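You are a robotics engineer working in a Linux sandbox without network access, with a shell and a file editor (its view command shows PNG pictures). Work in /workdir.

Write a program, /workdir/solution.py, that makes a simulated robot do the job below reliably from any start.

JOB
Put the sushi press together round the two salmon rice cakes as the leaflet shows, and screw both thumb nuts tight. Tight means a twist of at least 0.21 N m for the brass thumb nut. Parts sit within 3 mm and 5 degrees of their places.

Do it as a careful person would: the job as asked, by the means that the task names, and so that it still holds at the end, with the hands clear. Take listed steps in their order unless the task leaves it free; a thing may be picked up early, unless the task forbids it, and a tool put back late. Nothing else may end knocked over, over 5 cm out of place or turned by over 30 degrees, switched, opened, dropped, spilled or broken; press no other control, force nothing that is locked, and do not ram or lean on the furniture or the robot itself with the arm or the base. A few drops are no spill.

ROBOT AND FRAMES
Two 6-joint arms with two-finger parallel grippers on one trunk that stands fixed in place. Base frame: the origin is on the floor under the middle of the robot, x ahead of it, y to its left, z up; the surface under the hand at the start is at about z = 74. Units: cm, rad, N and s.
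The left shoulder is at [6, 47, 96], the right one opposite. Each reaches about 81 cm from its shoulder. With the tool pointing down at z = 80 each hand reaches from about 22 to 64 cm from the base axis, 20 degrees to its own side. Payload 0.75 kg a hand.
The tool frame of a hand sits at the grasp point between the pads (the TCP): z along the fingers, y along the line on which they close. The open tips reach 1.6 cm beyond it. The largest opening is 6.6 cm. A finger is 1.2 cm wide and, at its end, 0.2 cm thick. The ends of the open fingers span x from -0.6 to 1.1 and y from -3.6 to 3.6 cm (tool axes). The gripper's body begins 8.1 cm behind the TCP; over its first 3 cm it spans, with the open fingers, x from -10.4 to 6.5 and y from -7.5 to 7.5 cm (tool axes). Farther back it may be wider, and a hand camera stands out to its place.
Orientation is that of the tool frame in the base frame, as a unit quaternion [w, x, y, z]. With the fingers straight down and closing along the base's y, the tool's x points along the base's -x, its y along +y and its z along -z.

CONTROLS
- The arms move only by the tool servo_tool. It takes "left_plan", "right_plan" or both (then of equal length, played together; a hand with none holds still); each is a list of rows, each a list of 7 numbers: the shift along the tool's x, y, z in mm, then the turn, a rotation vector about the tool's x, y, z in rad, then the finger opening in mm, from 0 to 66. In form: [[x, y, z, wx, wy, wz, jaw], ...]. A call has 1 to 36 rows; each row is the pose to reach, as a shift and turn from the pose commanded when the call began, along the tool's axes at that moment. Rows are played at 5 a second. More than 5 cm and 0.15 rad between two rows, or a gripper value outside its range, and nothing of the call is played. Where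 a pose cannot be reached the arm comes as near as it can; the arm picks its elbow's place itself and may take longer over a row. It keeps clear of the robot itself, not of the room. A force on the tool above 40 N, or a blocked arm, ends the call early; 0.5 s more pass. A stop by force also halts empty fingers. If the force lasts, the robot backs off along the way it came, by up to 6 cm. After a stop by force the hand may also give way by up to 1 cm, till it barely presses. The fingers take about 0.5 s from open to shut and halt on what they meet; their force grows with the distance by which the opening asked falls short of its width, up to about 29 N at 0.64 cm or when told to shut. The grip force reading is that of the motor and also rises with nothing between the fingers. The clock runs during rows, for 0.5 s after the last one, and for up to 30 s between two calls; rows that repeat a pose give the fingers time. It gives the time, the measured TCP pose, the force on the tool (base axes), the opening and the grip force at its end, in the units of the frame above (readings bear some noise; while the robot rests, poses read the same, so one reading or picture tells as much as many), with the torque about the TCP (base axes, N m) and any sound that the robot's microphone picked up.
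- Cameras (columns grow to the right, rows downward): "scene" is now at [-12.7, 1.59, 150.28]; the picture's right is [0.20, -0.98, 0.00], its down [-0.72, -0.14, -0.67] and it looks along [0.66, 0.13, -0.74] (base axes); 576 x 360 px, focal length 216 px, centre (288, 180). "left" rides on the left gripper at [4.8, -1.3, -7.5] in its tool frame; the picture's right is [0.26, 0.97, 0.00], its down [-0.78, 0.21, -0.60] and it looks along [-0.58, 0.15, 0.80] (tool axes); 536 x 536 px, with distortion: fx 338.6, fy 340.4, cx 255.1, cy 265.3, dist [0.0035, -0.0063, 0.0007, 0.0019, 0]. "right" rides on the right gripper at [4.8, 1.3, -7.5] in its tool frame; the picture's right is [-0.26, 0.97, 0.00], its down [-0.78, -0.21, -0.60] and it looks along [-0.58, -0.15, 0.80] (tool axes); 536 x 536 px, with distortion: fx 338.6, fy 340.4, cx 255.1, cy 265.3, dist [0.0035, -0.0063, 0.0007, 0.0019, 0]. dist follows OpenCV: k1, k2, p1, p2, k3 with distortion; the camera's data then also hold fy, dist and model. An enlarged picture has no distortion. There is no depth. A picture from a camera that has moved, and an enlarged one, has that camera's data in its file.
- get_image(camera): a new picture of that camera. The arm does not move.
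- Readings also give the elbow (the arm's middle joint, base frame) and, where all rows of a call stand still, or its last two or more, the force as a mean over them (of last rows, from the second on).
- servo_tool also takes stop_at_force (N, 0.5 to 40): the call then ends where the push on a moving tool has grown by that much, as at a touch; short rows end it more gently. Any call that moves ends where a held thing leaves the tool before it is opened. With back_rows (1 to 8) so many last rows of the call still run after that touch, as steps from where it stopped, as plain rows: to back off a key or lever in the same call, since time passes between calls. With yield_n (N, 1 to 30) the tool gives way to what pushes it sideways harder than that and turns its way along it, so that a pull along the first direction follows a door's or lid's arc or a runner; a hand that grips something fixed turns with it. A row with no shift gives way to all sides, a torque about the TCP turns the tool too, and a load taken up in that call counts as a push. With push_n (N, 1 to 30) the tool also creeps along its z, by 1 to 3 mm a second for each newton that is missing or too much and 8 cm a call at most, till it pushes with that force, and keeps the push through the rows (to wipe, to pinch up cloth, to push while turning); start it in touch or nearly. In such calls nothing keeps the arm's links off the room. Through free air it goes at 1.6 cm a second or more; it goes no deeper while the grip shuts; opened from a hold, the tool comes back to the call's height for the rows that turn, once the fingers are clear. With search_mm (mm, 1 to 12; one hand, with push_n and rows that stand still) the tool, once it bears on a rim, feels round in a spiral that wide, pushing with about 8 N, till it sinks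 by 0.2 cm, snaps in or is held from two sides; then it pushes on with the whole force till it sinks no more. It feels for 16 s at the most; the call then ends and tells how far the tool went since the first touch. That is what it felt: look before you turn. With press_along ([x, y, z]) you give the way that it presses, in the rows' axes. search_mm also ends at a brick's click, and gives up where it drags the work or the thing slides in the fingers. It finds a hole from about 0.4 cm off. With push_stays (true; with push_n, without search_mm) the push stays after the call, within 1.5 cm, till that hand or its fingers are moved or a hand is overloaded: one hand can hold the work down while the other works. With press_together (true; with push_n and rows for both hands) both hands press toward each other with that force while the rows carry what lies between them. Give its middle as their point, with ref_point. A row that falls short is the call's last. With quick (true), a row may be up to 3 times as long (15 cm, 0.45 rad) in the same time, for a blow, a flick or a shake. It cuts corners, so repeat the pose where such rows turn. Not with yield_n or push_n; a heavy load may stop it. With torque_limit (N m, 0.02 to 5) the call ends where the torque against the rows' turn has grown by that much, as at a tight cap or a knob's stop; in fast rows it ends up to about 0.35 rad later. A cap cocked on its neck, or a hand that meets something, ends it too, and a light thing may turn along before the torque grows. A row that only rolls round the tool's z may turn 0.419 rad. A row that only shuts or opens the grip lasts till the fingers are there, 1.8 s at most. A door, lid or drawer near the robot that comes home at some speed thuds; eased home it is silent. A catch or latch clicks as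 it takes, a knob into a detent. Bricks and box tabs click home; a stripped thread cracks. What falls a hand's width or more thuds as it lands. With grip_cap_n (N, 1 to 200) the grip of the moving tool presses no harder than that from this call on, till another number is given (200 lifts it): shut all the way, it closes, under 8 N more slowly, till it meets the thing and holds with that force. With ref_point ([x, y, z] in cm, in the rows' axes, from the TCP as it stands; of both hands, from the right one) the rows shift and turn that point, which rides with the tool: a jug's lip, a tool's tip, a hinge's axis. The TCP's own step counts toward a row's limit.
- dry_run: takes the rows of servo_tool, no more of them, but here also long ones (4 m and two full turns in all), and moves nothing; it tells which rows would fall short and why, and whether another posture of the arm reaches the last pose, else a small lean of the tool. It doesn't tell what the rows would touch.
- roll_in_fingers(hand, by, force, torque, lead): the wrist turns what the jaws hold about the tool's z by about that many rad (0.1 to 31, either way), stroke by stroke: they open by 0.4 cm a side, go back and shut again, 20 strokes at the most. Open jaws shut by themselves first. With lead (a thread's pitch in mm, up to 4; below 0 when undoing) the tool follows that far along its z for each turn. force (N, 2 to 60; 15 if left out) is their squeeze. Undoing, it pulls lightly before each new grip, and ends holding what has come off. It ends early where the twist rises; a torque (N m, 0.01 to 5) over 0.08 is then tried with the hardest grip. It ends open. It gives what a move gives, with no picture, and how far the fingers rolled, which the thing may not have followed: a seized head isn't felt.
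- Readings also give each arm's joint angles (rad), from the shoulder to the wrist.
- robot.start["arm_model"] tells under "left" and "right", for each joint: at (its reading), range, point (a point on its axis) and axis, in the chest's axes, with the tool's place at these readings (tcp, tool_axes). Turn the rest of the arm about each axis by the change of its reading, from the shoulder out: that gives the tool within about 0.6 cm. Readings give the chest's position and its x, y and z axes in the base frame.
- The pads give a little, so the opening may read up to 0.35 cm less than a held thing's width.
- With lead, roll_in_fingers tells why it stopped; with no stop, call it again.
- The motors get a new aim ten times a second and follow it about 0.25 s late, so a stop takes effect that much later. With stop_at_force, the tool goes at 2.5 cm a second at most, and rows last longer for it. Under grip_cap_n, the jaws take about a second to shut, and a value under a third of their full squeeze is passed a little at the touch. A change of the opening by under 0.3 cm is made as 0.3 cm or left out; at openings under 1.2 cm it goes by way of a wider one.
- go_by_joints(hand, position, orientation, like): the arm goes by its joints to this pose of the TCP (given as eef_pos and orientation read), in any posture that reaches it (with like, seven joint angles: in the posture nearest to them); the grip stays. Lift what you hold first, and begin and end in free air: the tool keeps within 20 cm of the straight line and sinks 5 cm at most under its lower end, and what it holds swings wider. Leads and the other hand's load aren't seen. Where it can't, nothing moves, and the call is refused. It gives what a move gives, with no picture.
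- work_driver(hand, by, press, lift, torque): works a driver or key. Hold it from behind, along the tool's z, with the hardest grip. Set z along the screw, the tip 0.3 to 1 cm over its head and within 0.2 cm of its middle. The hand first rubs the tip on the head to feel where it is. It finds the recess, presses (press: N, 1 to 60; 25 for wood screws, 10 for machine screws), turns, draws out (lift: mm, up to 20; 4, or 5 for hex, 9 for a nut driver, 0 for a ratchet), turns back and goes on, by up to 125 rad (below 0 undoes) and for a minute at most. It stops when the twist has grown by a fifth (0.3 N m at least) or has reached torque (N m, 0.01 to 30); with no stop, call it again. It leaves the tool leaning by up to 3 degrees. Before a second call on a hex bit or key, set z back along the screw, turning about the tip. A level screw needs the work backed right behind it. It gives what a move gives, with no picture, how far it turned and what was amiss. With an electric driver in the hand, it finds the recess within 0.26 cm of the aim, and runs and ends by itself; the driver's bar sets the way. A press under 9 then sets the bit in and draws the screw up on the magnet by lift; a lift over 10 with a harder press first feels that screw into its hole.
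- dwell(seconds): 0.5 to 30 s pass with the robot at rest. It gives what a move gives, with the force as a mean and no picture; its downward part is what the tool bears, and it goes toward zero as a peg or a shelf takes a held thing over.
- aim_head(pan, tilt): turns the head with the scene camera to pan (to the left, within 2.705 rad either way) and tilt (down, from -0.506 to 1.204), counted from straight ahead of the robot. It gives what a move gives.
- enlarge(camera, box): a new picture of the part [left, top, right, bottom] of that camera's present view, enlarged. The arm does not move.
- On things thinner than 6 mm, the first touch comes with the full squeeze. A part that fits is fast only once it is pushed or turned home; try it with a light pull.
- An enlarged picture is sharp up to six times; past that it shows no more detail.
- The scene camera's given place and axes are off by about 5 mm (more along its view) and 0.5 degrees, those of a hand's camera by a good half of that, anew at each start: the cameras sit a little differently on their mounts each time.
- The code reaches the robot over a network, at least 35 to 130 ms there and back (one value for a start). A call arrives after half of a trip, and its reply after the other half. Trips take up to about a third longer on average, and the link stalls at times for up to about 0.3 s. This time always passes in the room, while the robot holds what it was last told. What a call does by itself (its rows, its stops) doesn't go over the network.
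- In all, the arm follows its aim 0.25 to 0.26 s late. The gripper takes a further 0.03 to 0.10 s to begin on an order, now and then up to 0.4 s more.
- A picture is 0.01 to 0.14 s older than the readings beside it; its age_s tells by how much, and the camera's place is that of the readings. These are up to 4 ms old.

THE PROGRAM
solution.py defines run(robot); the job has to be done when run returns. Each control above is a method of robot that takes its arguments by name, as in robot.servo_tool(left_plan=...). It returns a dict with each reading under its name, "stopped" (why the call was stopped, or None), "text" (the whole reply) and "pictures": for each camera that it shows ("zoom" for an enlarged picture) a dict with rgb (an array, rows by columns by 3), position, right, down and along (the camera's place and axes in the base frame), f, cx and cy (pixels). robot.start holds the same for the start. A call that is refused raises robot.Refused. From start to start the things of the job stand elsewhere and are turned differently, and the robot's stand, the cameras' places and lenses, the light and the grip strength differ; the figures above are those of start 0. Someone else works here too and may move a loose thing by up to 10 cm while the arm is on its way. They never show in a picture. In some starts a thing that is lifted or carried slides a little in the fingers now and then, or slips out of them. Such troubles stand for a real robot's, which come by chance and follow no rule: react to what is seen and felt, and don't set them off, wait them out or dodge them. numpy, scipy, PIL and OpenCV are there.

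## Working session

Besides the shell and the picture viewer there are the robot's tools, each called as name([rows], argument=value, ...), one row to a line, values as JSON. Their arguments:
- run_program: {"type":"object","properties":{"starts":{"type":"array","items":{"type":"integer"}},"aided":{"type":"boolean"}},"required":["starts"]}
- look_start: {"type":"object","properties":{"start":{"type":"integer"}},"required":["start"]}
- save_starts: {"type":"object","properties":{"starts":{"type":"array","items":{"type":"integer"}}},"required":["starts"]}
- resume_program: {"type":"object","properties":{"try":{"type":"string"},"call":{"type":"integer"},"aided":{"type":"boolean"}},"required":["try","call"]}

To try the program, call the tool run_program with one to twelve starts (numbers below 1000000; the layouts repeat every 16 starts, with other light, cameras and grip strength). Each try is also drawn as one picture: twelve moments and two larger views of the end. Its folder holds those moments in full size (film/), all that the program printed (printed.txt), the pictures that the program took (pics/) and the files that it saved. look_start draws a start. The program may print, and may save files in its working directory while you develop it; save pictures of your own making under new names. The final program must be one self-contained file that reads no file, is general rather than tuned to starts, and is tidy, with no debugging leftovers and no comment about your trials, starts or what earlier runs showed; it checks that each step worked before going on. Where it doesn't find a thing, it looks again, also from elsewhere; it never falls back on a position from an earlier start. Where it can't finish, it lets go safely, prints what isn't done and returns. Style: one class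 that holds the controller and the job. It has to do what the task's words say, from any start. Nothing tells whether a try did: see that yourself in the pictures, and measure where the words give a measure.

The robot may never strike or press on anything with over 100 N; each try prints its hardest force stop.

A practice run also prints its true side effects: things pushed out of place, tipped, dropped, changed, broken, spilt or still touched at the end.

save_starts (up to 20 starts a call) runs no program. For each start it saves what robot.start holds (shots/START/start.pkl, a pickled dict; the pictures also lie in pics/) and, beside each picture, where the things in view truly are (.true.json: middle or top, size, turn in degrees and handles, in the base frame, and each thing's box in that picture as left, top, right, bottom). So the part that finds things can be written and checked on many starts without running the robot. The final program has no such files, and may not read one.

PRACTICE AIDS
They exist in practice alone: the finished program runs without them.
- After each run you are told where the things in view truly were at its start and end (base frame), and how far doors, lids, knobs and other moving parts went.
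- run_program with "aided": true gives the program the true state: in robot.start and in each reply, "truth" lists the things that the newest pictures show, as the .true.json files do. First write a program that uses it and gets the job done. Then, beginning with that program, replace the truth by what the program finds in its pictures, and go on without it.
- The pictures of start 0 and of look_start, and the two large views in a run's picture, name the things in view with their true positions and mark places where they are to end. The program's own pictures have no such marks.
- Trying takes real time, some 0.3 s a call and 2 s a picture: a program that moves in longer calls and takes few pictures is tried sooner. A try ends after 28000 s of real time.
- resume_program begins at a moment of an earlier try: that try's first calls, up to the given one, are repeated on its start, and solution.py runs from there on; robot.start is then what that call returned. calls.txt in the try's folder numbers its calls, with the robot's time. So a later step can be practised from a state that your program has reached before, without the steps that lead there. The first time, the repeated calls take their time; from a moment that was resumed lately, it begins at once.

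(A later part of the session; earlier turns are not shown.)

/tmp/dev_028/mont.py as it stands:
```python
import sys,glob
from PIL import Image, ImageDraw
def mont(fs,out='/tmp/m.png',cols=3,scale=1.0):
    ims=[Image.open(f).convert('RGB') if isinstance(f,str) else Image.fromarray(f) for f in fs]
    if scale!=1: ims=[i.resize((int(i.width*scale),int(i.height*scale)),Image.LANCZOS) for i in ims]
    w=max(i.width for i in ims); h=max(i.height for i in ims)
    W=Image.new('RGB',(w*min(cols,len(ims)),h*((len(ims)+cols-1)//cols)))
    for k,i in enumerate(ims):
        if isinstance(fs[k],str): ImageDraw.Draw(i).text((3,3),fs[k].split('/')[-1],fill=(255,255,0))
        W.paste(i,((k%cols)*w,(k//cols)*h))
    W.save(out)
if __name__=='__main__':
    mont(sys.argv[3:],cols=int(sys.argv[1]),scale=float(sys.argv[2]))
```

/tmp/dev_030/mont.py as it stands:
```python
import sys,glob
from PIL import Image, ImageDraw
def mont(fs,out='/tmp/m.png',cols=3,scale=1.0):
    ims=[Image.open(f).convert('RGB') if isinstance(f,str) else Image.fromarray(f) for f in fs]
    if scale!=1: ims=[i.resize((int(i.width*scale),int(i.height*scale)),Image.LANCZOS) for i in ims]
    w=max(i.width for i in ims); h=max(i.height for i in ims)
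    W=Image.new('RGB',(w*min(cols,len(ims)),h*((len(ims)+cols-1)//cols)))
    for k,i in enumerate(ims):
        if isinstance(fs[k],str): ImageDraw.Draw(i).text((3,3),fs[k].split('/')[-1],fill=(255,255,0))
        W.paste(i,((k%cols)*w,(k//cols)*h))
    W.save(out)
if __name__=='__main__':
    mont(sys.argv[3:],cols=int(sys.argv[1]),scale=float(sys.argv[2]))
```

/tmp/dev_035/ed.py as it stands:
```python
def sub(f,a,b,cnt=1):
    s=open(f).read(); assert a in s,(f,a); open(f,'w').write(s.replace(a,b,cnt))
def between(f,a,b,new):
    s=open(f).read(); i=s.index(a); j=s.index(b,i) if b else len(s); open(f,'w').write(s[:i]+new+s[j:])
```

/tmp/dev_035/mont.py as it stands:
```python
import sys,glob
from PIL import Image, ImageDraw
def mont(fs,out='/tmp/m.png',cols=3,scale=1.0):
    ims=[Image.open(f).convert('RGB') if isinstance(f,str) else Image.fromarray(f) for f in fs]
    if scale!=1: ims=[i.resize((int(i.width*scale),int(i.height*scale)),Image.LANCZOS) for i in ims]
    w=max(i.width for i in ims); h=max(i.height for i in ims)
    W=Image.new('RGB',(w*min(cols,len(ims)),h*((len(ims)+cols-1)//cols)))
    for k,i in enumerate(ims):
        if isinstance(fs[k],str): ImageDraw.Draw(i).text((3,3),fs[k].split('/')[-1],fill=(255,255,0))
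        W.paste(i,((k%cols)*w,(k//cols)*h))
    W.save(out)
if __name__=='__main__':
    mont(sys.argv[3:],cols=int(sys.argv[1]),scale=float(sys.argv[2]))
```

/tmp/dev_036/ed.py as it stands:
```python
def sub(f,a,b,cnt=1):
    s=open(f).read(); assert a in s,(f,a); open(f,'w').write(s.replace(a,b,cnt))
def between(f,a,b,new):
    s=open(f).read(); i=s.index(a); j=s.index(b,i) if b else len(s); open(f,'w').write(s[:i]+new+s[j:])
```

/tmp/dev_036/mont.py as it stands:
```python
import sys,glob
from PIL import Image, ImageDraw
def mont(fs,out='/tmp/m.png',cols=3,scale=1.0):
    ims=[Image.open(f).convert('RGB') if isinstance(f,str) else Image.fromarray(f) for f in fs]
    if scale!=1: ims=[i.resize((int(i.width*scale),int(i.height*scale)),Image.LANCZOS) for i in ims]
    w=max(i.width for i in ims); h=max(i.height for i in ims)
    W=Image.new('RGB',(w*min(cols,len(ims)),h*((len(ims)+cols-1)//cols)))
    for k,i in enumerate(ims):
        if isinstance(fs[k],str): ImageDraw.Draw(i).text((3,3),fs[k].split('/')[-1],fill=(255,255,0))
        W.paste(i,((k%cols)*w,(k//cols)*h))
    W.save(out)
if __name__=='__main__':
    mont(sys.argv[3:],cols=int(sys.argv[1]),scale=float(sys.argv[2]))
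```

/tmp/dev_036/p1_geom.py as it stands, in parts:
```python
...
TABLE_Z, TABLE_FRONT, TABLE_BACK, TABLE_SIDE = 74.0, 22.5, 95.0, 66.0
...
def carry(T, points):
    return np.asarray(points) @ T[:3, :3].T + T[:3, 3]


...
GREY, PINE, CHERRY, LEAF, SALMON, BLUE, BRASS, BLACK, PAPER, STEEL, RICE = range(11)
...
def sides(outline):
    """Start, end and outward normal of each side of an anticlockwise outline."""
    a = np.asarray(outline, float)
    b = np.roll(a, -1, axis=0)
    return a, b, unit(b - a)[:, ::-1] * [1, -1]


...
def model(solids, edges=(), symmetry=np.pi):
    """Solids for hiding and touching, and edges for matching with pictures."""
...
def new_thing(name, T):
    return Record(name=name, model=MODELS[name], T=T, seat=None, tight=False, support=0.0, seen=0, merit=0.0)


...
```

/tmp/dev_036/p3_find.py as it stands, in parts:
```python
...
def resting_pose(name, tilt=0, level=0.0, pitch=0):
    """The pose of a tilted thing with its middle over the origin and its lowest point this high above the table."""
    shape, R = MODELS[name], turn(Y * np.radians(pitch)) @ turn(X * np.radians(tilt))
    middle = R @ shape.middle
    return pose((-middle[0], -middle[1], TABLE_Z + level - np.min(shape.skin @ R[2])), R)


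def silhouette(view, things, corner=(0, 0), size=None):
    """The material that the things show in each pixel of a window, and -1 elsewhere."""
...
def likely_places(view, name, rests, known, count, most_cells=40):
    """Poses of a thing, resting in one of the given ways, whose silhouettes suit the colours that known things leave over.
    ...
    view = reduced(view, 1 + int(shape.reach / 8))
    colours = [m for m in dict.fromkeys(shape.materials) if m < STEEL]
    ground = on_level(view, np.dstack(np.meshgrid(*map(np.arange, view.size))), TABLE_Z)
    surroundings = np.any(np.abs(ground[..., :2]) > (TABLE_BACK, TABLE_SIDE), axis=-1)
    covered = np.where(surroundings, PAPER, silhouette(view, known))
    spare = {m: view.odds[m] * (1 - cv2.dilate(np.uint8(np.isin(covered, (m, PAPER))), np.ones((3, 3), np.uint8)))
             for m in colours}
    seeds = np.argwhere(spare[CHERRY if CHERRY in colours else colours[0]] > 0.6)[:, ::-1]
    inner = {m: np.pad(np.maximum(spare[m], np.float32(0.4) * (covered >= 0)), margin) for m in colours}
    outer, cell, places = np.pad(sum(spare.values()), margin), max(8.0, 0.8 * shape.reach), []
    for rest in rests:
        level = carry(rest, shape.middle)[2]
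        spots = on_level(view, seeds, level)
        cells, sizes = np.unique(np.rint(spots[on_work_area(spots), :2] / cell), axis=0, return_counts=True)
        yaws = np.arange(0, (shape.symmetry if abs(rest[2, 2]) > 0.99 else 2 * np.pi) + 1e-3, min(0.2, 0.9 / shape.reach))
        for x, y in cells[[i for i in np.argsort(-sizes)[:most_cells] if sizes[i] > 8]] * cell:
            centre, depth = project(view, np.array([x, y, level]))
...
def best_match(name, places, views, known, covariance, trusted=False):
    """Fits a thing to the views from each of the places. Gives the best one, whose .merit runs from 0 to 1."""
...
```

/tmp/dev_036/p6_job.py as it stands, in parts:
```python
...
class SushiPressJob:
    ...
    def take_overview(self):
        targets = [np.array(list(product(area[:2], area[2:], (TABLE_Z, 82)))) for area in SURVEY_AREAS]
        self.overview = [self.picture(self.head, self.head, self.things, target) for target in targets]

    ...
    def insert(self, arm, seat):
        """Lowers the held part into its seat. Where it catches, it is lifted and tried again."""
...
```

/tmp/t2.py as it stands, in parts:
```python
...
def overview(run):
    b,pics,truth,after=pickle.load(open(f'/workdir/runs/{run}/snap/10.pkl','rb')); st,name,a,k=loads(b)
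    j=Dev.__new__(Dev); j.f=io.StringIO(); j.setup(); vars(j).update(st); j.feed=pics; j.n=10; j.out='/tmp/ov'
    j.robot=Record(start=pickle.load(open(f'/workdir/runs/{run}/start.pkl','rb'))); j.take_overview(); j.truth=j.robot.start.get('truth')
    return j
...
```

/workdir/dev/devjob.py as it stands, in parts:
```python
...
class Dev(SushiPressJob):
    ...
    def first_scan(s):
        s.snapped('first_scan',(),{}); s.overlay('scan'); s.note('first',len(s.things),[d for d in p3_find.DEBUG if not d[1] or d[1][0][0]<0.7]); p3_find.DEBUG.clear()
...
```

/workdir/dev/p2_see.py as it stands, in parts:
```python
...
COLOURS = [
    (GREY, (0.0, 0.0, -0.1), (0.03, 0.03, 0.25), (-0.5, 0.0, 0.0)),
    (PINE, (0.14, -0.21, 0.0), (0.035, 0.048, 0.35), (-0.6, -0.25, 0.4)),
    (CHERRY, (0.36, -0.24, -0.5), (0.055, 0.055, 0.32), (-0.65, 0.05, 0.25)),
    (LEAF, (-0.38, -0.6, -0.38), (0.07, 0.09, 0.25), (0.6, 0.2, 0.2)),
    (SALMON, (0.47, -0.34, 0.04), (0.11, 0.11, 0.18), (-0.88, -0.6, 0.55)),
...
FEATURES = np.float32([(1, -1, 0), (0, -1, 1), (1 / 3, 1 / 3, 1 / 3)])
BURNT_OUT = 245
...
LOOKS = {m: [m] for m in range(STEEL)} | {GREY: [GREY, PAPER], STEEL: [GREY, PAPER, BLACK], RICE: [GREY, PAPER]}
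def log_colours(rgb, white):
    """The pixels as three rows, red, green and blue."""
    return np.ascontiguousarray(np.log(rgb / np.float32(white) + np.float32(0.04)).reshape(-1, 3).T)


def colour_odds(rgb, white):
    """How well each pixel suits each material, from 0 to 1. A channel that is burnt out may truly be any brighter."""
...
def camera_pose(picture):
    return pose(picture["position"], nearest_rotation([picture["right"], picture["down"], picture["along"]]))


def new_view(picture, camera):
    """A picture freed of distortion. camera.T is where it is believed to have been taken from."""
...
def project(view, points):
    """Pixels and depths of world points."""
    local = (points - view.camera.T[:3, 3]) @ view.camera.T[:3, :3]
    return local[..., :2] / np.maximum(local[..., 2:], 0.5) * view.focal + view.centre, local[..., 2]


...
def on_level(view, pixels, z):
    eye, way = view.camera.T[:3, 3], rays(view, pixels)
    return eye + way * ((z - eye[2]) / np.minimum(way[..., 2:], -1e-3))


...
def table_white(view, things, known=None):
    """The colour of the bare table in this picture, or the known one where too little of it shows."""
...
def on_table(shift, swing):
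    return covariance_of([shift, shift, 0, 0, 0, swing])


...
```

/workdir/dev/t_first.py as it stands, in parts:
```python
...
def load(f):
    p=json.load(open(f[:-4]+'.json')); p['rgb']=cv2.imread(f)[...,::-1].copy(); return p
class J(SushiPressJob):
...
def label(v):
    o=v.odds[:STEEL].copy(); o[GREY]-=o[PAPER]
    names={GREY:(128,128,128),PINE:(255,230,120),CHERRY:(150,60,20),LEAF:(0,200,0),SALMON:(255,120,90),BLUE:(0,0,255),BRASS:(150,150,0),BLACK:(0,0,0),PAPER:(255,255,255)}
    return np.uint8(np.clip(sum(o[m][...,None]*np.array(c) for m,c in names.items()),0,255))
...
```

```bash
cd /workdir; cat > /tmp/e5.py <<'EOF'
import sys; sys.path.insert(0,'/workdir/dev')
from ed import *
f='/workdir/dev/p2_see.py'
between(f,"def colour_odds","def nearest_rotation",'''def colour_odds(rgb, white):
    """How well each pixel suits each material, from 0 to 1.

    A channel that is burnt out may truly be any brighter. There, salmon also passes for cherry wood, and pine for paper.
    """
    logs, burnt = log_colours(rgb, white), np.ascontiguousarray(rgb.reshape(-1, 3).T) > BURNT_OUT
    odds = np.zeros((STEEL, logs.shape[1]), np.float32)
    for colour, mean, spread, (a, b, c) in COLOURS:
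        covariance = np.outer(spread, spread) * [[1, a, b], [a, 1, c], [b, c, 1]]
        whiten = np.linalg.inv(np.linalg.cholesky(covariance)).astype(np.float32)
        tint = np.float32([[mean[0]], [0], [mean[1]]])
        restored = np.where(burnt, tint + np.max(logs - tint, axis=0), logs)
        off = whiten @ (FEATURES @ restored - np.float32(mean)[:, None])
        odds[colour] += np.linalg.det(whiten) * (1 + np.sum(off * off, axis=0) / 8) ** -5.5
    odds /= odds.sum(axis=0) + 1e-5
    odds[SALMON] += odds[CHERRY] * burnt[0]
    odds[PINE] += odds[PAPER] * burnt[1]
    return np.array([odds[LOOKS[m]].sum(axis=0) for m in range(len(LOOKS))]).reshape(-1, *rgb.shape[:2])


''')
EOF
dev/py /tmp/e5.py; sed -n 1,50p dev/p2_see.py | grep -n "FEATURES\|BURNT"; dev/py dev/t_first.py 036_start3{00,01,02,03,04,05,06,07,08,09,10,11} | grep -v "missing \[\]" | sed 's/white.*\] n/n/' | cut -c1-200
cat > /tmp/ns.py <<'EOF'
import sys,glob,pickle,os; sys.path.insert(0,'/workdir/dev')
from t_first import *
rows=[]
for d in sorted(glob.glob('/workdir/shots/*'),key=lambda d:int(d.split('/')[-1])):
    st=pickle.load(open(d+'/start.pkl','rb')); r=[int(d.split('/')[-1])]
    for n in('scene','left','right'):
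        p=st['pictures'][n]; v=new_view(p,Record(T=camera_pose(p))); w=table_white(v,[])
        f=(FEATURES@log_colours(v.rgb,w)).T.reshape(*v.rgb.shape)
        sm=cv2.GaussianBlur(f,(0,0),4); tab=(np.abs(sm[...,:2]).max(-1)<0.1)&(np.abs(sm[...,2])<0.35)
        grid=np.dstack(np.meshgrid(*map(np.arange,v.size))); g=on_level(v,grid,TABLE_Z); tab&=(g[...,0]>26)&(g[...,0]<76)&(np.abs(g[...,1])<55)
        noise=1.48*np.median(np.abs((f-sm)[tab]),axis=0); spread=np.percentile(sm[tab][:,1],95)-np.percentile(sm[tab][:,1],5)
        gr=np.float32(p['rgb']).mean(-1); e1=np.hypot(cv2.Sobel(gr,-1,1,0),cv2.Sobel(gr,-1,0,1)); g2=cv2.GaussianBlur(gr,(0,0),1.5); e2=np.hypot(cv2.Sobel(g2,-1,1,0),cv2.Sobel(g2,-1,0,1))
        r+=[noise[1],spread,np.percentile(e1,99.7)/np.percentile(e2,99.7),np.log(w[0]/w[2])]
    rows.append(r)
R=np.array(rows)
for k,n in enumerate(('scene','left','right')):
    for i,m in enumerate(('grain','tint spread','sharp','warm')):
        c=R[:,1+4*k+i]; o=np.argsort(c); print(n,m,'med %.3f'%np.median(c),'low',[(int(R[j,0]),round(float(c[j]),3)) for j in o[:3]],'high',[(int(R[j,0]),round(float(c[j]),3)) for j in o[-3:]])
EOF
dev/py /tmp/ns.py
```

```text
17:FEATURES = np.float32([(1, -1, 0), (0, -1, 1), (1 / 3, 1 / 3, 1 / 3)])
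18:BURNT_OUT = 245
33:    logs, burnt = log_colours(rgb, white), np.ascontiguousarray(rgb.reshape(-1, 3).T) > BURNT_OUT
40:        off = whiten @ (FEATURES @ restored - np.float32(mean)[:, None])
036_start300 n 15 le0.67/0.88 ba0.91/0.99 ba0.99/1.00 ca0.84/0.86 ca0.85/0.87 pl0.96/1.00 bl0.92/0.97 bl0.91/0.89 lo0.90/0.96 lo0.87/0.92 sh0.75/0.87 sh0.72/0.91 sh0.66/0.86 nu0.97/0.95 nu0.93/0.97
036_start301 n 15 le0.50/0.65 ba0.91/1.00 ba0.99/1.00 ca0.90/0.94 ca0.80/0.94 pl0.81/0.98 bl0.90/0.87 bl0.88/0.89 lo0.94/0.95 lo0.93/0.98 sh0.96/1.00 sh0.93/0.95 sh0.87/0.86 nu0.81/0.97 nu0.76/0.94
036_start302 n 15 le0.67/0.86 ba0.92/1.00 ba0.99/1.00 ca0.90/0.97 ca0.88/0.94 pl0.97/1.00 bl0.90/0.94 bl0.86/0.86 lo0.96/0.96 lo0.94/0.99 sh0.97/0.97 sh0.89/0.91 sh0.84/0.91 nu0.94/0.97 nu0.93/0.97
036_start303 n 15 le0.65/0.86 ba0.92/0.99 ba0.99/1.00 ca0.92/0.98 ca0.83/0.96 pl0.94/0.97 bl0.94/0.93 bl0.92/0.92 lo0.96/0.96 lo0.95/0.98 sh0.94/0.96 sh0.92/0.91 sh0.86/0.90 nu0.94/0.97 nu0.85/1.00
036_start304 n 15 le0.62/0.87 ba0.93/0.99 ba0.98/1.00 ca0.89/0.99 ca0.82/0.96 pl0.97/1.00 bl0.96/0.92 bl0.91/0.98 lo0.94/0.99 lo0.86/0.96 sh0.92/0.91 sh0.88/0.90 sh0.88/0.88 nu0.97/0.97 nu0.93/1.00
036_start305 n 15 le0.68/0.89 ba0.92/0.99 ba0.97/1.00 ca0.92/0.96 ca0.86/0.91 pl0.75/1.00 bl0.98/0.97 bl0.90/0.91 lo0.96/0.98 lo0.92/0.97 sh0.92/0.96 sh0.86/0.93 sh0.87/0.95 nu0.88/0.93 nu0.79/0.97
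036_start306 n 14 ba0.91/0.99 ba0.99/1.00 ca0.93/0.97 ca0.93/1.00 pl0.92/1.00 bl0.94/0.95 bl0.95/1.00 lo0.81/0.96 lo0.94/0.95 sh0.98/0.96 sh0.94/0.98 sh0.92/0.94 nu0.97/1.00 nu0.92/0.97
   missing [('leaflet', [(0.27, 0), (0.23, 0), (0.21, 0), (0.16, 0)])]
036_start307 n 15 le0.66/0.87 ba0.91/0.99 ba0.93/1.00 ca0.90/0.97 ca0.89/0.99 pl0.93/0.99 bl0.95/0.91 bl0.86/0.90 lo0.72/0.80 lo0.65/0.72 sh0.67/0.88 sh0.60/0.90 sh0.61/0.86 nu0.99/0.97 nu0.89/1.00
036_start308 n 15 le0.62/0.88 ba0.91/0.99 ba0.98/1.00 ca0.85/0.98 ca0.82/0.99 pl0.87/0.97 bl0.93/0.99 bl0.93/0.95 lo0.78/0.91 lo0.71/0.79 sh0.89/0.90 sh0.78/0.98 sh0.66/0.98 nu0.99/1.00 nu0.96/0.97
036_start309 n 15 le0.65/0.86 ba0.92/1.00 ba0.99/1.00 ca0.89/0.96 ca0.88/0.97 pl0.97/1.00 bl0.96/0.94 bl0.89/0.84 lo0.98/0.98 lo0.97/0.97 sh0.92/0.88 sh0.91/0.95 sh0.92/0.90 nu0.91/0.94 nu0.87/0.97
036_start310 n 15 le0.67/0.89 ba0.92/0.99 ba0.99/1.00 ca0.91/0.91 ca0.87/0.85 pl0.93/1.00 bl0.93/0.93 bl0.93/0.94 lo0.99/0.96 lo0.96/0.96 sh0.98/1.00 sh0.95/0.91 sh0.93/0.92 nu0.92/0.97 nu0.90/0.97
036_start311 n 15 le0.68/0.90 ba0.92/0.99 ba0.99/1.00 ca0.92/0.98 ca0.90/0.93 pl0.96/1.00 bl0.94/0.96 bl0.91/0.93 lo0.97/0.97 lo0.92/0.96 sh0.98/0.98 sh0.96/0.98 sh0.96/0.99 nu0.88/0.94 nu0.80/0.97
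scene grain med 0.006 low [(459, 0.004), (468, 0.004), (490, 0.004)] high [(204, 0.01), (437, 0.011), (433, 0.012)]
scene tint spread med 0.083 low [(410, 0.062), (482, 0.062), (405, 0.064)] high [(7, 0.102), (467, 0.102), (203, 0.109)]
scene sharp med 2.299 low [(0, 2.003), (472, 2.012), (489, 2.033)] high [(2, 2.645), (431, 2.654), (66213, 2.739)]
scene warm med 0.077 low [(4, -0.091), (456, -0.071), (482, -0.062)] high [(408, 0.232), (7, 0.255), (423, 0.272)]
left grain med 0.004 low [(488, 0.002), (459, 0.002), (492, 0.002)] high [(200, 0.008), (404, 0.008), (401, 0.009)]
left tint spread med 0.046 low [(482, 0.018), (406, 0.022), (6, 0.022)] high [(430, 0.064), (407, 0.069), (15, 0.078)]
left sharp med 1.923 low [(450, 1.509), (403, 1.518), (467, 1.524)] high [(435, 2.371), (487, 2.401), (418, 2.579)]
left warm med 0.090 low [(459, -0.083), (4, -0.053), (482, -0.053)] high [(0, 0.222), (498, 0.23), (491, 0.261)]
right grain med 0.004 low [(457, 0.002), (31218, 0.002), (432, 0.002)] high [(467, 0.008), (413, 0.009), (498, 0.009)]
right tint spread med 0.039 low [(420, 0.011), (441, 0.012), (426, 0.018)] high [(7, 0.063), (203, 0.065), (467, 0.071)]
right sharp med 1.847 low [(478, 1.489), (206, 1.499), (484, 1.518)] high [(404, 2.321), (461, 2.324), (471, 2.416)]
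right warm med 0.055 low [(14, -0.194), (418, -0.084), (435, -0.076)] high [(412, 0.214), (472, 0.224), (423, 0.299)]
```

```bash
cd /workdir; cat > /tmp/lb.py <<'EOF'
import sys; sys.path.insert(0,'/workdir/dev')
from t_first import *
from mont import mont
ims=[]
for n,k in ((307,1),(308,1),(306,0)):
    j=J(f'036_start{n}'); j.first_scan(); v=j.overview[k]; ims+=[np.uint8(v.rgb),label(v)]; w=table_white(v,j.things,j.head.white)
    tops=[];sides=[]
    for t in j.things:
        if t.name=='long board':
            for x in np.r_[np.linspace(-4.5,-1.5,8),np.linspace(1.5,4.5,8)]:
                top=t.model.skin[:,2].max()
                tops.append(project(v,carry(t.T,np.array([x,0,top])))[0])
                s=np.sign((v.camera.T[:3,3]-t.T[:3,3])@t.T[:3,1])
                sides.append(project(v,carry(t.T,np.array([x,0.5*s,top-2.5])))[0])
    g=lambda p:np.median(v.rgb[np.rint(p)[:,1].astype(int),np.rint(p)[:,0].astype(int)],axis=0)
    F=lambda c:(FEATURES@log_colours(c,w))[:,0]
    tp,sd=g(np.array(tops)),g(np.array(sides)); pp=np.percentile(j.overview[0].rgb[20:100,240:380].reshape(-1,3),75,axis=0)
    print(n,'white',w.round(),'top',tp.round(),F(tp),'side',sd.round(),F(sd),'paper',pp.round(),F(pp))
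mont(ims,cols=2)
EOF
dev/py /tmp/lb.py
```

```text
307 white [172. 154. 133.] top [249. 215. 163.] [ 0.04 -0.12  0.33] side [183. 141.  96.] [ 0.14 -0.23 -0.07] paper [237. 209. 185.] [0.02 0.03 0.35]
308 white [167. 158. 137.] top [248. 222. 168.] [ 0.06 -0.14  0.34] side [188. 152. 104.] [ 0.15 -0.23 -0.02] paper [232. 215. 191.] [0.02 0.02 0.35]
306 white [145. 144. 134.] top [251. 228. 182.] [ 0.08 -0.15  0.46] side [171. 146. 107.] [ 0.14 -0.23  0.03] paper [215. 204. 188.] [ 0.04 -0.01  0.39]
```

View /tmp/m.png

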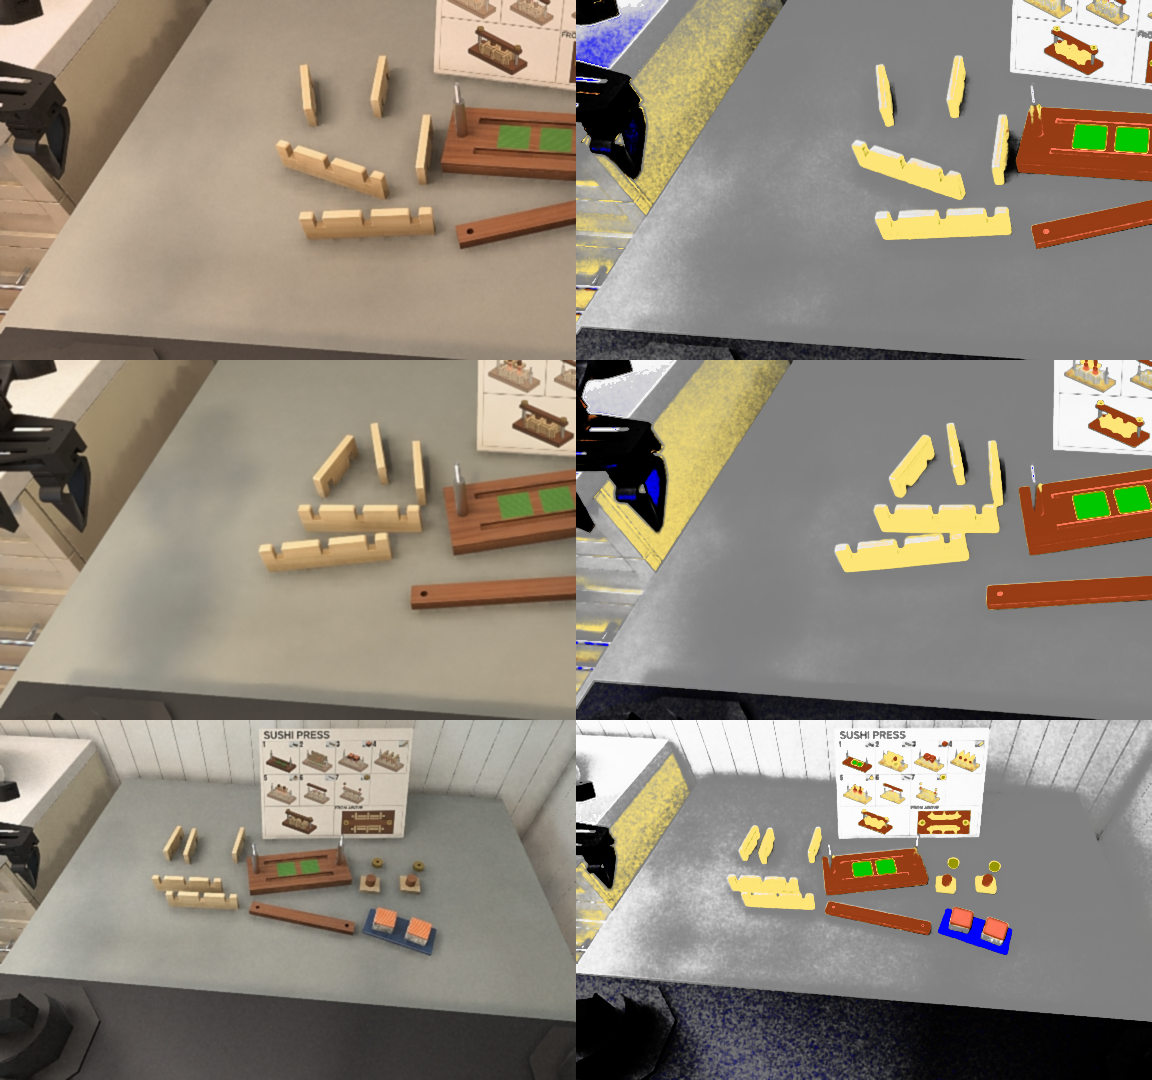

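```bash
cd /workdir; cat > /tmp/hi.py <<'EOF'
import sys; sys.path.insert(0,'/workdir/dev')
from t_first import *
for n in range(300,312):
    j=J(f'036_start{n}'); k=j.next
    s=load(sorted(glob.glob(f'{j.dir}/00[1-9]_scene.png'))[0])['rgb']; z=load(f'{j.dir}/{k+1:03d}_zoom.png')['rgb']
    b=cv2.GaussianBlur(np.float32(s),(0,0),1.0).reshape(-1,3); c=cv2.GaussianBlur(np.float32(z),(0,0),1.0).reshape(-1,3)
    print(n,'scene',*[np.percentile(b,p,axis=0).round() for p in(97,99,99.9)],' zoom',*[np.percentile(c,p,axis=0).round() for p in(98,99,99.9)])
j=J('036_start307'); z=load(f'{j.dir}/{j.next+1:03d}_zoom.png')['rgb']
print(z[203:220,355]); print(z[20:60:6,20])
EOF
dev/py /tmp/hi.py
```

```text
300 scene [254. 253. 240.] [255. 254. 247.] [255. 255. 255.]  zoom [254. 253. 234.] [254. 254. 250.] [255. 255. 255.]
301 scene [205. 204. 199.] [224. 216. 209.] [244. 240. 235.]  zoom [219. 207. 193.] [239. 228. 222.] [248. 243. 237.]
302 scene [194. 191. 171.] [212. 206. 182.] [229. 224. 198.]  zoom [200. 190. 164.] [210. 194. 170.] [215. 207. 180.]
303 scene [178. 172. 164.] [202. 193. 180.] [217. 208. 197.]  zoom [201. 179. 164.] [211. 200. 187.] [218. 207. 195.]
304 scene [204. 196. 185.] [220. 209. 196.] [239. 227. 211.]  zoom [218. 201. 181.] [231. 209. 191.] [238. 222. 203.]
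305 scene [231. 220. 202.] [238. 226. 208.] [253. 245. 229.]  zoom [235. 219. 197.] [248. 232. 214.] [253. 244. 226.]
306 scene [224. 219. 209.] [240. 232. 222.] [255. 253. 242.]  zoom [237. 213. 193.] [249. 238. 227.] [254. 245. 234.]
307 scene [239. 214. 192.] [248. 221. 200.] [255. 233. 222.]  zoom [245. 212. 186.] [249. 225. 208.] [250. 228. 213.]
308 scene [223. 210. 192.] [234. 219. 201.] [247. 239. 224.]  zoom [237. 218. 194.] [247. 231. 210.] [250. 239. 220.]
309 scene [227. 234. 234.] [245. 247. 244.] [255. 255. 254.]  zoom [237. 230. 220.] [250. 247. 242.] [254. 255. 252.]
310 scene [200. 199. 194.] [224. 218. 205.] [243. 239. 228.]  zoom [223. 203. 190.] [235. 226. 211.] [242. 235. 221.]
311 scene [204. 205. 196.] [227. 222. 209.] [243. 238. 225.]  zoom [214. 201. 185.] [229. 220. 205.] [236. 228. 214.]
[[166 147 124]
 [163 144 121]
 [161 141 119]
 [162 142 121]
 [165 145 123]
 [164 144 119]
 [156 135 100]
 [252 224 180]
 [249 216 164]
 [253 215 163]
 [251 212 160]
 [248 211 159]
 [250 214 163]
 [255 217 165]
 [177 135  86]
 [188 144  97]
 [190 146  99]]
[[ 45  35  27]
 [248 225 206]
 [249 225 209]
 [249 225 211]
 [249 226 211]
 [249 226 211]
 [250 227 214]]
```

```bash
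cd /workdir; cat > /tmp/tops.py <<'EOF'
import sys,re; sys.path.insert(0,'/workdir/dev')
from t_first import *
runs={}
for d in sorted(glob.glob('/workdir/runs/0[23]*_start*')):
    r=d.split('/')[-1]
    if int(r[:3])>=25 and glob.glob(d+'/pics/00[1-9]_scene.png') and os.path.exists(d+'/pics/010_zoom.png') and os.path.exists(d+'/pics/000_scene.png'): runs[int(r.split('start')[1])]=r
out={}
for n,r in sorted(runs.items())[int(sys.argv[1])::2]:
    try: j=J(r); j.first_scan()
    except Exception as e: print(n,'skip',repr(e)[:60]); continue
    out[n]=(r,[(t.name,t.T) for t in j.things],j.head.T)
pickle.dump(out,open(f'/tmp/tops{sys.argv[1]}.pkl','wb'))
EOF
dev/py /tmp/tops.py 0 & dev/py /tmp/tops.py 1; wait; cat > /tmp/tops2.py <<'EOF'
import sys,re; sys.path.insert(0,'/workdir/dev')
from t_first import *
D=pickle.load(open('/tmp/tops0.pkl','rb'))|pickle.load(open('/tmp/tops1.pkl','rb')); rows=[]
for n,(r,ts,H) in sorted(D.items()):
    j=J(r); j.head.T=H; j.things=[new_thing(a,T) for a,T in ts]; j.take_overview(); v=j.overview[1]; w=table_white(v,j.things,j.head.white); tops=[]
    for t in j.things:
        if t.name=='long board':
            for x in np.r_[np.linspace(-4.5,-1.5,8),np.linspace(1.5,4.5,8)]: tops.append(project(v,carry(t.T,np.array([x,0,t.model.skin[:,2].max()])))[0])
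    if not tops: continue
    p=np.rint(tops).astype(int); c=np.median(v.rgb[p[:,1],p[:,0]],axis=0); f=(FEATURES@log_colours(c,w))[:,0]; top=np.percentile(v.rgb.reshape(-1,3),99.8,axis=0)
    grid=np.dstack(np.meshgrid(*map(np.arange,v.size))); g=on_level(v,grid,TABLE_Z); tab=(g[...,0]>26)&(g[...,0]<76)&(np.abs(g[...,1])<55)&(cv2.dilate(np.uint8(silhouette(v,j.things)>=0),np.ones((15,15),np.uint8))==0)
    ft=FEATURES@log_colours(v.rgb[tab],w); br=ft[:,ft[2]>np.percentile(ft[2],95)].mean(1)
    rows.append((f[0],n,len(ts),w,c,f,top/w,br,v.odds[PINE][p[:,1],p[:,0]].mean()))
for r in sorted(rows,key=lambda r:r[0])[:12]+sorted(rows,key=lambda r:r[0])[12::5]: print(r[1],r[2],'w',r[3].round(),'top',r[4].round(),r[5],'ceil/w',r[6],'bright table',r[7],'odds %.2f'%r[8])
print(len(rows))
EOF
dev/py /tmp/tops2.py
```

```text
300 15 w [198. 191. 172.] top [255. 254. 214.] [-0.04 -0.07  0.28] ceil/w [1.29 1.34 1.48] bright table [ 0.   -0.    0.11] odds 0.94
9 15 w [178. 175. 163.] top [255. 242. 193.] [ 0.03 -0.15  0.31] ceil/w [1.43 1.46 1.56] bright table [-0.    0.01  0.14] odds 0.80
41 15 w [175. 171. 147.] top [254. 239. 174.] [ 0.04 -0.17  0.32] ceil/w [1.46 1.49 1.6 ] bright table [-0.   -0.    0.14] odds 0.92
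307 15 w [172. 154. 133.] top [249. 215. 163.] [ 0.04 -0.12  0.33] ceil/w [1.46 1.48 1.61] bright table [-0.01  0.01  0.14] odds 0.09
44 15 w [173. 179. 173.] top [255. 250. 207.] [ 0.05 -0.15  0.33] ceil/w [1.47 1.42 1.47] bright table [0.   0.   0.11] odds 0.97
10 15 w [163. 163. 148.] top [241. 228. 184.] [ 0.05 -0.12  0.34] ceil/w [1.49 1.48 1.58] bright table [-0.    0.    0.13] odds 0.66
308 15 w [167. 158. 137.] top [248. 222. 168.] [ 0.06 -0.14  0.34] ceil/w [1.5  1.51 1.59] bright table [-0.    0.01  0.11] odds 0.28
5 15 w [166. 162. 142.] top [254. 230. 170.] [ 0.07 -0.17  0.35] ceil/w [1.53 1.55 1.61] bright table [-0.    0.    0.13] odds 0.92
33 15 w [170. 173. 162.] top [254. 242. 192.] [ 0.07 -0.15  0.33] ceil/w [1.5  1.47 1.55] bright table [-0.    0.    0.13] odds 0.67
6 15 w [164. 174. 166.] top [247. 244. 201.] [ 0.07 -0.14  0.34] ceil/w [1.53 1.46 1.53] bright table [-0.01  0.01  0.12] odds 0.68
36 15 w [164. 165. 154.] top [255. 233. 181.] [ 0.09 -0.18  0.34] ceil/w [1.55 1.54 1.61] bright table [0.   0.01 0.12] odds 0.96
305 15 w [161. 155. 139.] top [248. 218. 163.] [ 0.09 -0.17  0.34] ceil/w [1.58 1.57 1.63] bright table [-0.    0.01  0.14] odds 0.89
43 15 w [131. 130. 116.] top [206. 185. 139.] [ 0.09 -0.17  0.36] ceil/w [1.6  1.57 1.64] bright table [-0.    0.01  0.12] odds 0.98
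45 15 w [160. 151. 129.] top [253. 214. 153.] [ 0.11 -0.17  0.35] ceil/w [1.59 1.61 1.66] bright table [-0.    0.02  0.13] odds 0.90
204 15 w [145. 145. 135.] top [234. 207. 159.] [ 0.12 -0.19  0.36] ceil/w [1.63 1.57 1.6 ] bright table [-0.    0.    0.11] odds 0.99
32 15 w [157. 159. 153.] top [252. 225. 178.] [ 0.13 -0.19  0.35] ceil/w [1.62 1.56 1.59] bright table [-0.    0.01  0.12] odds 0.97
7 15 w [153. 143. 118.] top [247. 202. 142.] [ 0.13 -0.16  0.36] ceil/w [1.65 1.59 1.63] bright table [-0.01  0.02  0.13] odds 0.89
11 15 w [135. 134. 119.] top [222. 193. 142.] [ 0.13 -0.18  0.37] ceil/w [1.66 1.6  1.63] bright table [-0.    0.01  0.12] odds 0.99
3 15 w [133. 135. 125.] top [218. 192. 148.] [ 0.14 -0.18  0.37] ceil/w [1.67 1.6  1.64] bright table [-0.01  0.01  0.12] odds 0.99
2 15 w [131. 134. 127.] top [215. 190. 150.] [ 0.14 -0.18  0.36] ceil/w [1.68 1.57 1.6 ] bright table [0.   0.01 0.12] odds 0.99
49
```

```bash
cd /workdir; cat > /tmp/all1.py <<'EOF'
import sys,re; sys.path.insert(0,'/workdir/dev')
from t_first import *
D=pickle.load(open('/tmp/tops0.pkl','rb'))|pickle.load(open('/tmp/tops1.pkl','rb')); out={}
for n,(r,ts,H) in sorted(D.items())[int(sys.argv[1])::2]:
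    j=J(r); j.first_scan(); out[n]=[(t.name,t.merit,t.support) for t in j.things]
pickle.dump(out,open(f'/tmp/all1_{sys.argv[2]}_{sys.argv[1]}.pkl','wb'))
EOF
cat > /tmp/all1s.py <<'EOF'
import sys,pickle,numpy as np
for tag in sys.argv[1:]:
    D=pickle.load(open(f'/tmp/all1_{tag}_0.pkl','rb'))|pickle.load(open(f'/tmp/all1_{tag}_1.pkl','rb'))
    print(tag,'incomplete',[(n,len(v)) for n,v in D.items() if len(v)<15])
    for name in dict.fromkeys(t[0] for v in D.values() for t in v):
        a=np.array([(t[1],t[2],n) for n,v in D.items() for t in v if t[0]==name]); print('  %-12s merit med %.2f min %.2f (%d)  support med %.2f min %.2f (%d)'%(name,np.median(a[:,0]),a[:,0].min(),a[a[:,0].argmin(),2],np.median(a[:,1]),a[:,1].min(),a[a[:,1].argmin(),2]))
EOF
dev/py /tmp/all1.py 0 a & dev/py /tmp/all1.py 1 a; wait
sed -i 's/^    (CHERRY, (0.36, -0.24, -0.5)/    (PINE, (0.07, -0.15, 0.34), (0.045, 0.032, 0.1), (-0.6, 0.2, 0.0)),\n&/' dev/p2_see.py; sed -n 4,20p dev/p2_see.py
dev/py /tmp/all1.py 0 b & dev/py /tmp/all1.py 1 b; wait; dev/py /tmp/all1s.py a b
```

```text
# For each colour: mean, spread and correlations of log(R/G), log(B/G) and log brightness, against the table's grey.
COLOURS = [
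    (GREY, (0.0, 0.0, -0.1), (0.03, 0.03, 0.25), (-0.5, 0.0, 0.0)),
    (PINE, (0.14, -0.21, 0.0), (0.035, 0.048, 0.35), (-0.6, -0.25, 0.4)),
    (PINE, (0.07, -0.15, 0.34), (0.045, 0.032, 0.1), (-0.6, 0.2, 0.0)),
    (CHERRY, (0.36, -0.24, -0.5), (0.055, 0.055, 0.32), (-0.65, 0.05, 0.25)),
    (LEAF, (-0.38, -0.6, -0.38), (0.07, 0.09, 0.25), (0.6, 0.2, 0.2)),
    (SALMON, (0.47, -0.34, 0.04), (0.11, 0.11, 0.18), (-0.88, -0.6, 0.55)),
    (SALMON, (0.58, -0.43, -0.75), (0.055, 0.06, 0.28), (-0.6, 0.3, 0.2)),
    (BLUE, (-0.15, 0.27, -0.62), (0.06, 0.06, 0.28), (-0.8, 0.3, -0.25)),
    (BRASS, (0.17, -0.52, -0.38), (0.04, 0.1, 0.33), (-0.5, 0.2, 0.1)),
    (BLACK, (0.01, 0.0, -1.2), (0.05, 0.045, 0.27), (-0.4, 0.0, 0.0)),
    (PAPER, (0.03, -0.01, 0.38), (0.03, 0.03, 0.11), (-0.5, 0.0, 0.0)),
]
FEATURES = np.float32([(1, -1, 0), (0, -1, 1), (1 / 3, 1 / 3, 1 / 3)])
BURNT_OUT = 245
# The colours in which each material may show.
a incomplete [(306, 14)]
  leaflet      merit med 0.66 min 0.45 (39)  support med 0.88 min 0.65 (301)
  base         merit med 0.92 min 0.75 (40)  support med 0.99 min 0.98 (10)
  bar          merit med 0.98 min 0.75 (39)  support med 1.00 min 0.99 (202)
  cake         merit med 0.91 min 0.80 (301)  support med 0.96 min 0.83 (200)
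  platter      merit med 0.94 min 0.70 (39)  support med 1.00 min 0.95 (36)
  block        merit med 0.92 min 0.75 (202)  support med 0.94 min 0.82 (5)
  long board   merit med 0.94 min 0.65 (307)  support med 0.97 min 0.72 (307)
  short board  merit med 0.92 min 0.60 (307)  support med 0.94 min 0.84 (3)
  nut          merit med 0.93 min 0.76 (301)  support med 0.97 min 0.91 (42)
b incomplete [(306, 14)]
  leaflet      merit med 0.66 min 0.45 (39)  support med 0.88 min 0.64 (301)
  base         merit med 0.92 min 0.75 (40)  support med 0.99 min 0.98 (4)
  bar          merit med 0.98 min 0.75 (39)  support med 1.00 min 1.00 (307)
  cake         merit med 0.91 min 0.80 (35)  support med 0.96 min 0.83 (38)
  platter      merit med 0.94 min 0.70 (39)  support med 1.00 min 0.95 (303)
  block        merit med 0.92 min 0.76 (202)  support med 0.94 min 0.81 (5)
  long board   merit med 0.95 min 0.71 (34)  support med 0.97 min 0.91 (308)
  short board  merit med 0.94 min 0.76 (35)  support med 0.94 min 0.80 (201)
  nut          merit med 0.93 min 0.76 (301)  support med 0.97 min 0.90 (309)
```

```bash
cd /workdir; grep -n -i "leaflet" dev/p[1-6]*.py | cut -c1-170; grep -n "def leaflet_model" -A16 dev/p1_geom.py; cat > /tmp/lf.py <<'EOF'
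import sys; sys.path.insert(0,'/workdir/dev')
from t_first import *
from mont import mont
D=pickle.load(open('/tmp/tops0.pkl','rb'))|pickle.load(open('/tmp/tops1.pkl','rb'))
print([(n,)+tuple(np.r_[T[:2,3],np.degrees(np.arctan2(T[1,0],T[0,0]))].round().astype(int).tolist()) for n,(r,ts,H) in sorted(D.items()) for a,T in ts if a=='leaflet'][::3])
ims=[]
for n in (306,39,301):
    j=J(D[n][0]); j.take_overview(); v=j.overview[0]; im=np.uint8(v.rgb).copy(); lab=label(v)
    for T in likely_places(v,'leaflet',[resting_pose('leaflet')],[],4):
        t=new_thing('leaflet',T); s=silhouette(v,[t])>=0; im[s&~cv2.erode(np.uint8(s),np.ones((3,3),np.uint8)).astype(bool)]=(255,0,0)
        b=best_match('leaflet',[T],j.overview,[],on_table(1.0,0.2)); print(n,T[:2,3],np.degrees(np.arctan2(T[1,0],T[0,0])).round(),'->',b.T[:2,3],np.degrees(np.arctan2(b.T[1,0],b.T[0,0])).round(),round(b.merit,2),round(b.support,2))
    ims+=[cv2.resize(x[:180,150:450],None,fx=2,fy=2) for x in(im,lab)]
mont(ims,cols=2)
EOF
dev/py /tmp/lf.py
```

```text
dev/p1_geom.py:281:    "leaflet": plain_model([(-9.65, 0), (9.65, 0), (0, 26.5)], -21, 21, PAPER, axes=(Y, Z, X)),
dev/p3_find.py:4:WANTED = {"leaflet": 1, "base": 1, "bar": 1, "cake": 2, "platter": 1, "block": 2, "long board": 2, "short board": 3, "nut": 2}
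dev/p3_find.py:5:BYSTANDERS = ("leaflet", "platter")
dev/p3_find.py:7:# The parts in the leaflet's order, each with the tilts (degrees about its x axis) at which it can lie still.
dev/p3_find.py:46:    The printed leaflet and the table's surroundings may show any colour, so they count neither for nor against a pose.
[(0, 82, 17, 93), (3, 82, 1, 84), (6, 81, -6, 82), (9, 85, 1, 85), (12, 84, 5, 95), (15, 85, 10, 94), (34, 82, -1, 97), (37, 78, 3, 91), (40, 83, 6, 103), (43, 85, 4, 85), (200, 81, 6, 103), (203, 86, 3, 85), (206, 80, 16, 89), (302, 81, 17, 89), (305, 84, 8, 81), (309, 78, 3, 91)]
306 [88.6  -5.12] 95.0 -> [88.45 -2.89] 95.0 0.27 0.37
306 [88.49 -6.21] 97.0 -> [87.02 -5.95] 103.0 0.16 0.23
306 [88.49 -6.21] 93.0 -> [88.47 -3.  ] 94.0 0.24 0.33
306 [88.21 -0.34] 93.0 -> [88.42 -1.81] 94.0 0.22 0.3
39 [82.18 -2.83] 89.0 -> [78.98 -5.  ] 90.0 0.45 0.6
39 [82.56 -7.44] 93.0 -> [80.63 -5.21] 96.0 0.42 0.56
39 [82.28 -6.17] 91.0 -> [80.68 -5.22] 96.0 0.42 0.57
39 [82.56 -7.44] 97.0 -> [80.54 -5.19] 96.0 0.41 0.54
301 [84.49 -7.44] 95.0 -> [82.6  -5.83] 100.0 0.38 0.5
301 [84.21 -6.23] 93.0 -> [81.19 -5.66] 94.0 0.49 0.67
301 [84.49 -7.44] 99.0 -> [81.88 -5.7 ] 103.0 0.42 0.56
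301 [84.4  -8.55] 97.0 -> [82.1  -6.97] 103.0 0.24 0.32
```

View /tmp/m.png

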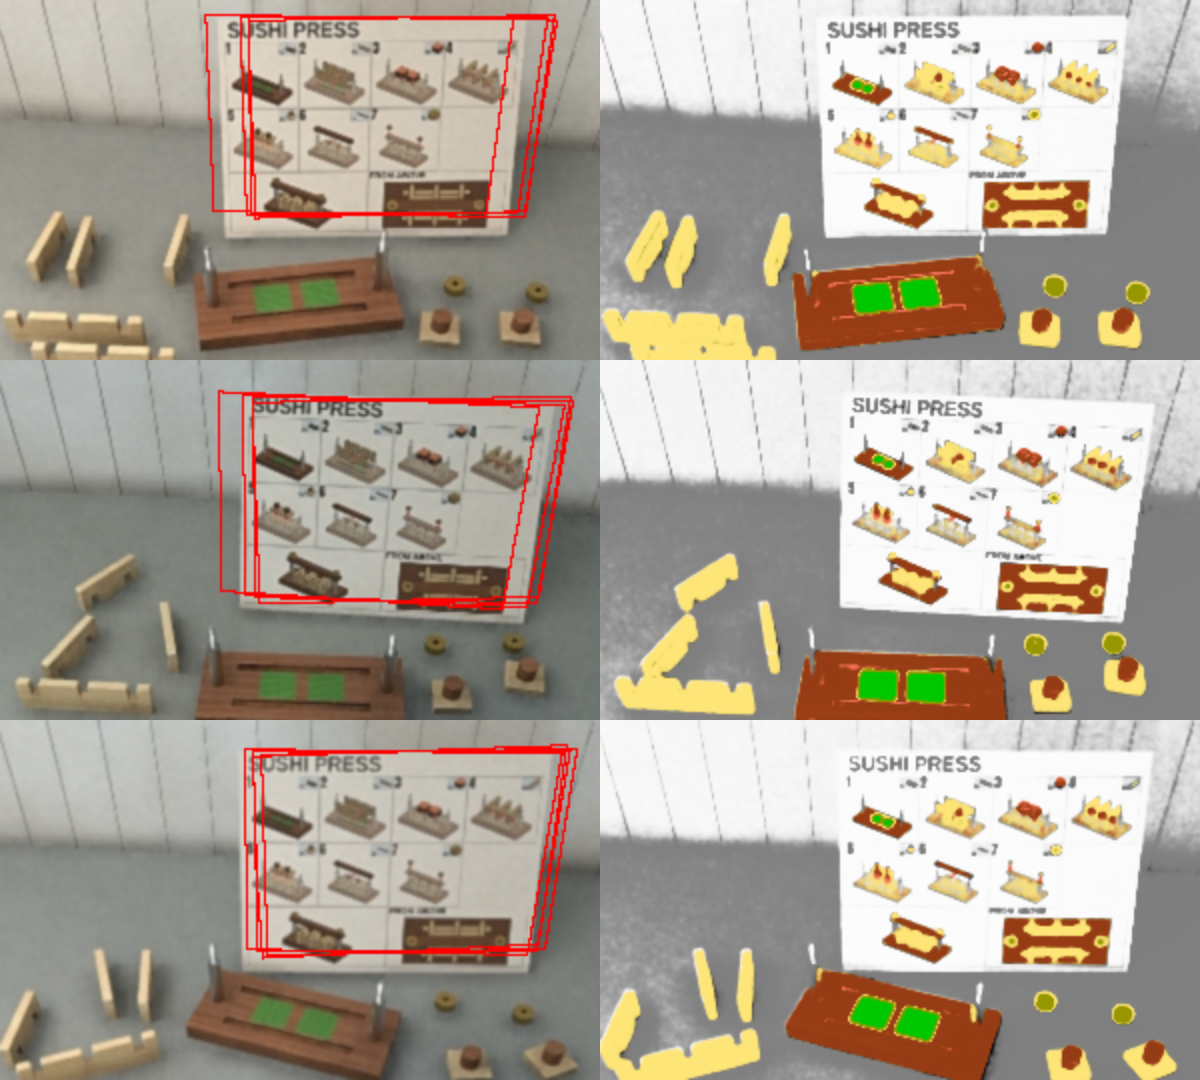

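```bash
cd /workdir; cat > /tmp/e6.py <<'EOF'
import sys; sys.path.insert(0,'/workdir/dev')
from ed import *
f='/workdir/dev/p3_find.py'
sub(f,"""    inner = {m: np.pad(np.maximum(spare[m], np.float32(0.4) * (covered >= 0)), margin) for m in colours}""",
"""    neutral = (covered >= 0) | ((view.odds[GREY] < 0.5) & (name == "leaflet"))
    inner = {m: np.pad(np.maximum(spare[m], np.float32(0.4) * neutral), margin) for m in colours}""")
EOF
dev/py /tmp/e6.py; dev/py /tmp/lf.py | tail -12; dev/py /tmp/all1.py 0 c & dev/py /tmp/all1.py 1 c; wait; dev/py /tmp/all1s.py c
```

```text
306 [88.6  -5.12] 95.0 -> [88.45 -2.89] 95.0 0.27 0.37
306 [88.49 -6.21] 97.0 -> [87.02 -5.95] 103.0 0.16 0.23
306 [88.49 -6.21] 93.0 -> [88.47 -3.  ] 94.0 0.24 0.33
306 [88.21 -0.34] 93.0 -> [88.42 -1.81] 94.0 0.22 0.3
39 [82.18 -2.83] 89.0 -> [78.98 -5.  ] 90.0 0.45 0.6
39 [82.56 -7.44] 93.0 -> [80.63 -5.21] 96.0 0.42 0.56
39 [82.28 -6.17] 91.0 -> [80.68 -5.22] 96.0 0.42 0.57
39 [80.37 -5.14] 85.0 -> [78.97 -5.98] 90.0 0.55 0.75
301 [84.49 -7.44] 97.0 -> [81.97 -5.71] 102.0 0.42 0.55
301 [84.21 -6.23] 93.0 -> [81.19 -5.66] 94.0 0.49 0.67
301 [82.36 -6.26] 105.0 -> [79.76 -5.84] 94.0 0.59 0.79
301 [84.49 -7.44] 101.0 -> [81.84 -5.71] 103.0 0.41 0.54
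c incomplete [(2, 14), (14, 14), (11, 14), (306, 14)]
  leaflet      merit med 0.65 min 0.55 (45)  support med 0.88 min 0.78 (45)
  base         merit med 0.92 min 0.75 (40)  support med 0.99 min 0.98 (4)
  bar          merit med 0.98 min 0.75 (39)  support med 1.00 min 1.00 (43)
  cake         merit med 0.91 min 0.80 (35)  support med 0.96 min 0.83 (38)
  platter      merit med 0.94 min 0.70 (39)  support med 1.00 min 0.95 (303)
  block        merit med 0.92 min 0.76 (202)  support med 0.94 min 0.81 (5)
  long board   merit med 0.95 min 0.71 (34)  support med 0.97 min 0.91 (308)
  short board  merit med 0.94 min 0.76 (35)  support med 0.94 min 0.80 (201)
  nut          merit med 0.93 min 0.76 (301)  support med 0.97 min 0.90 (309)
```

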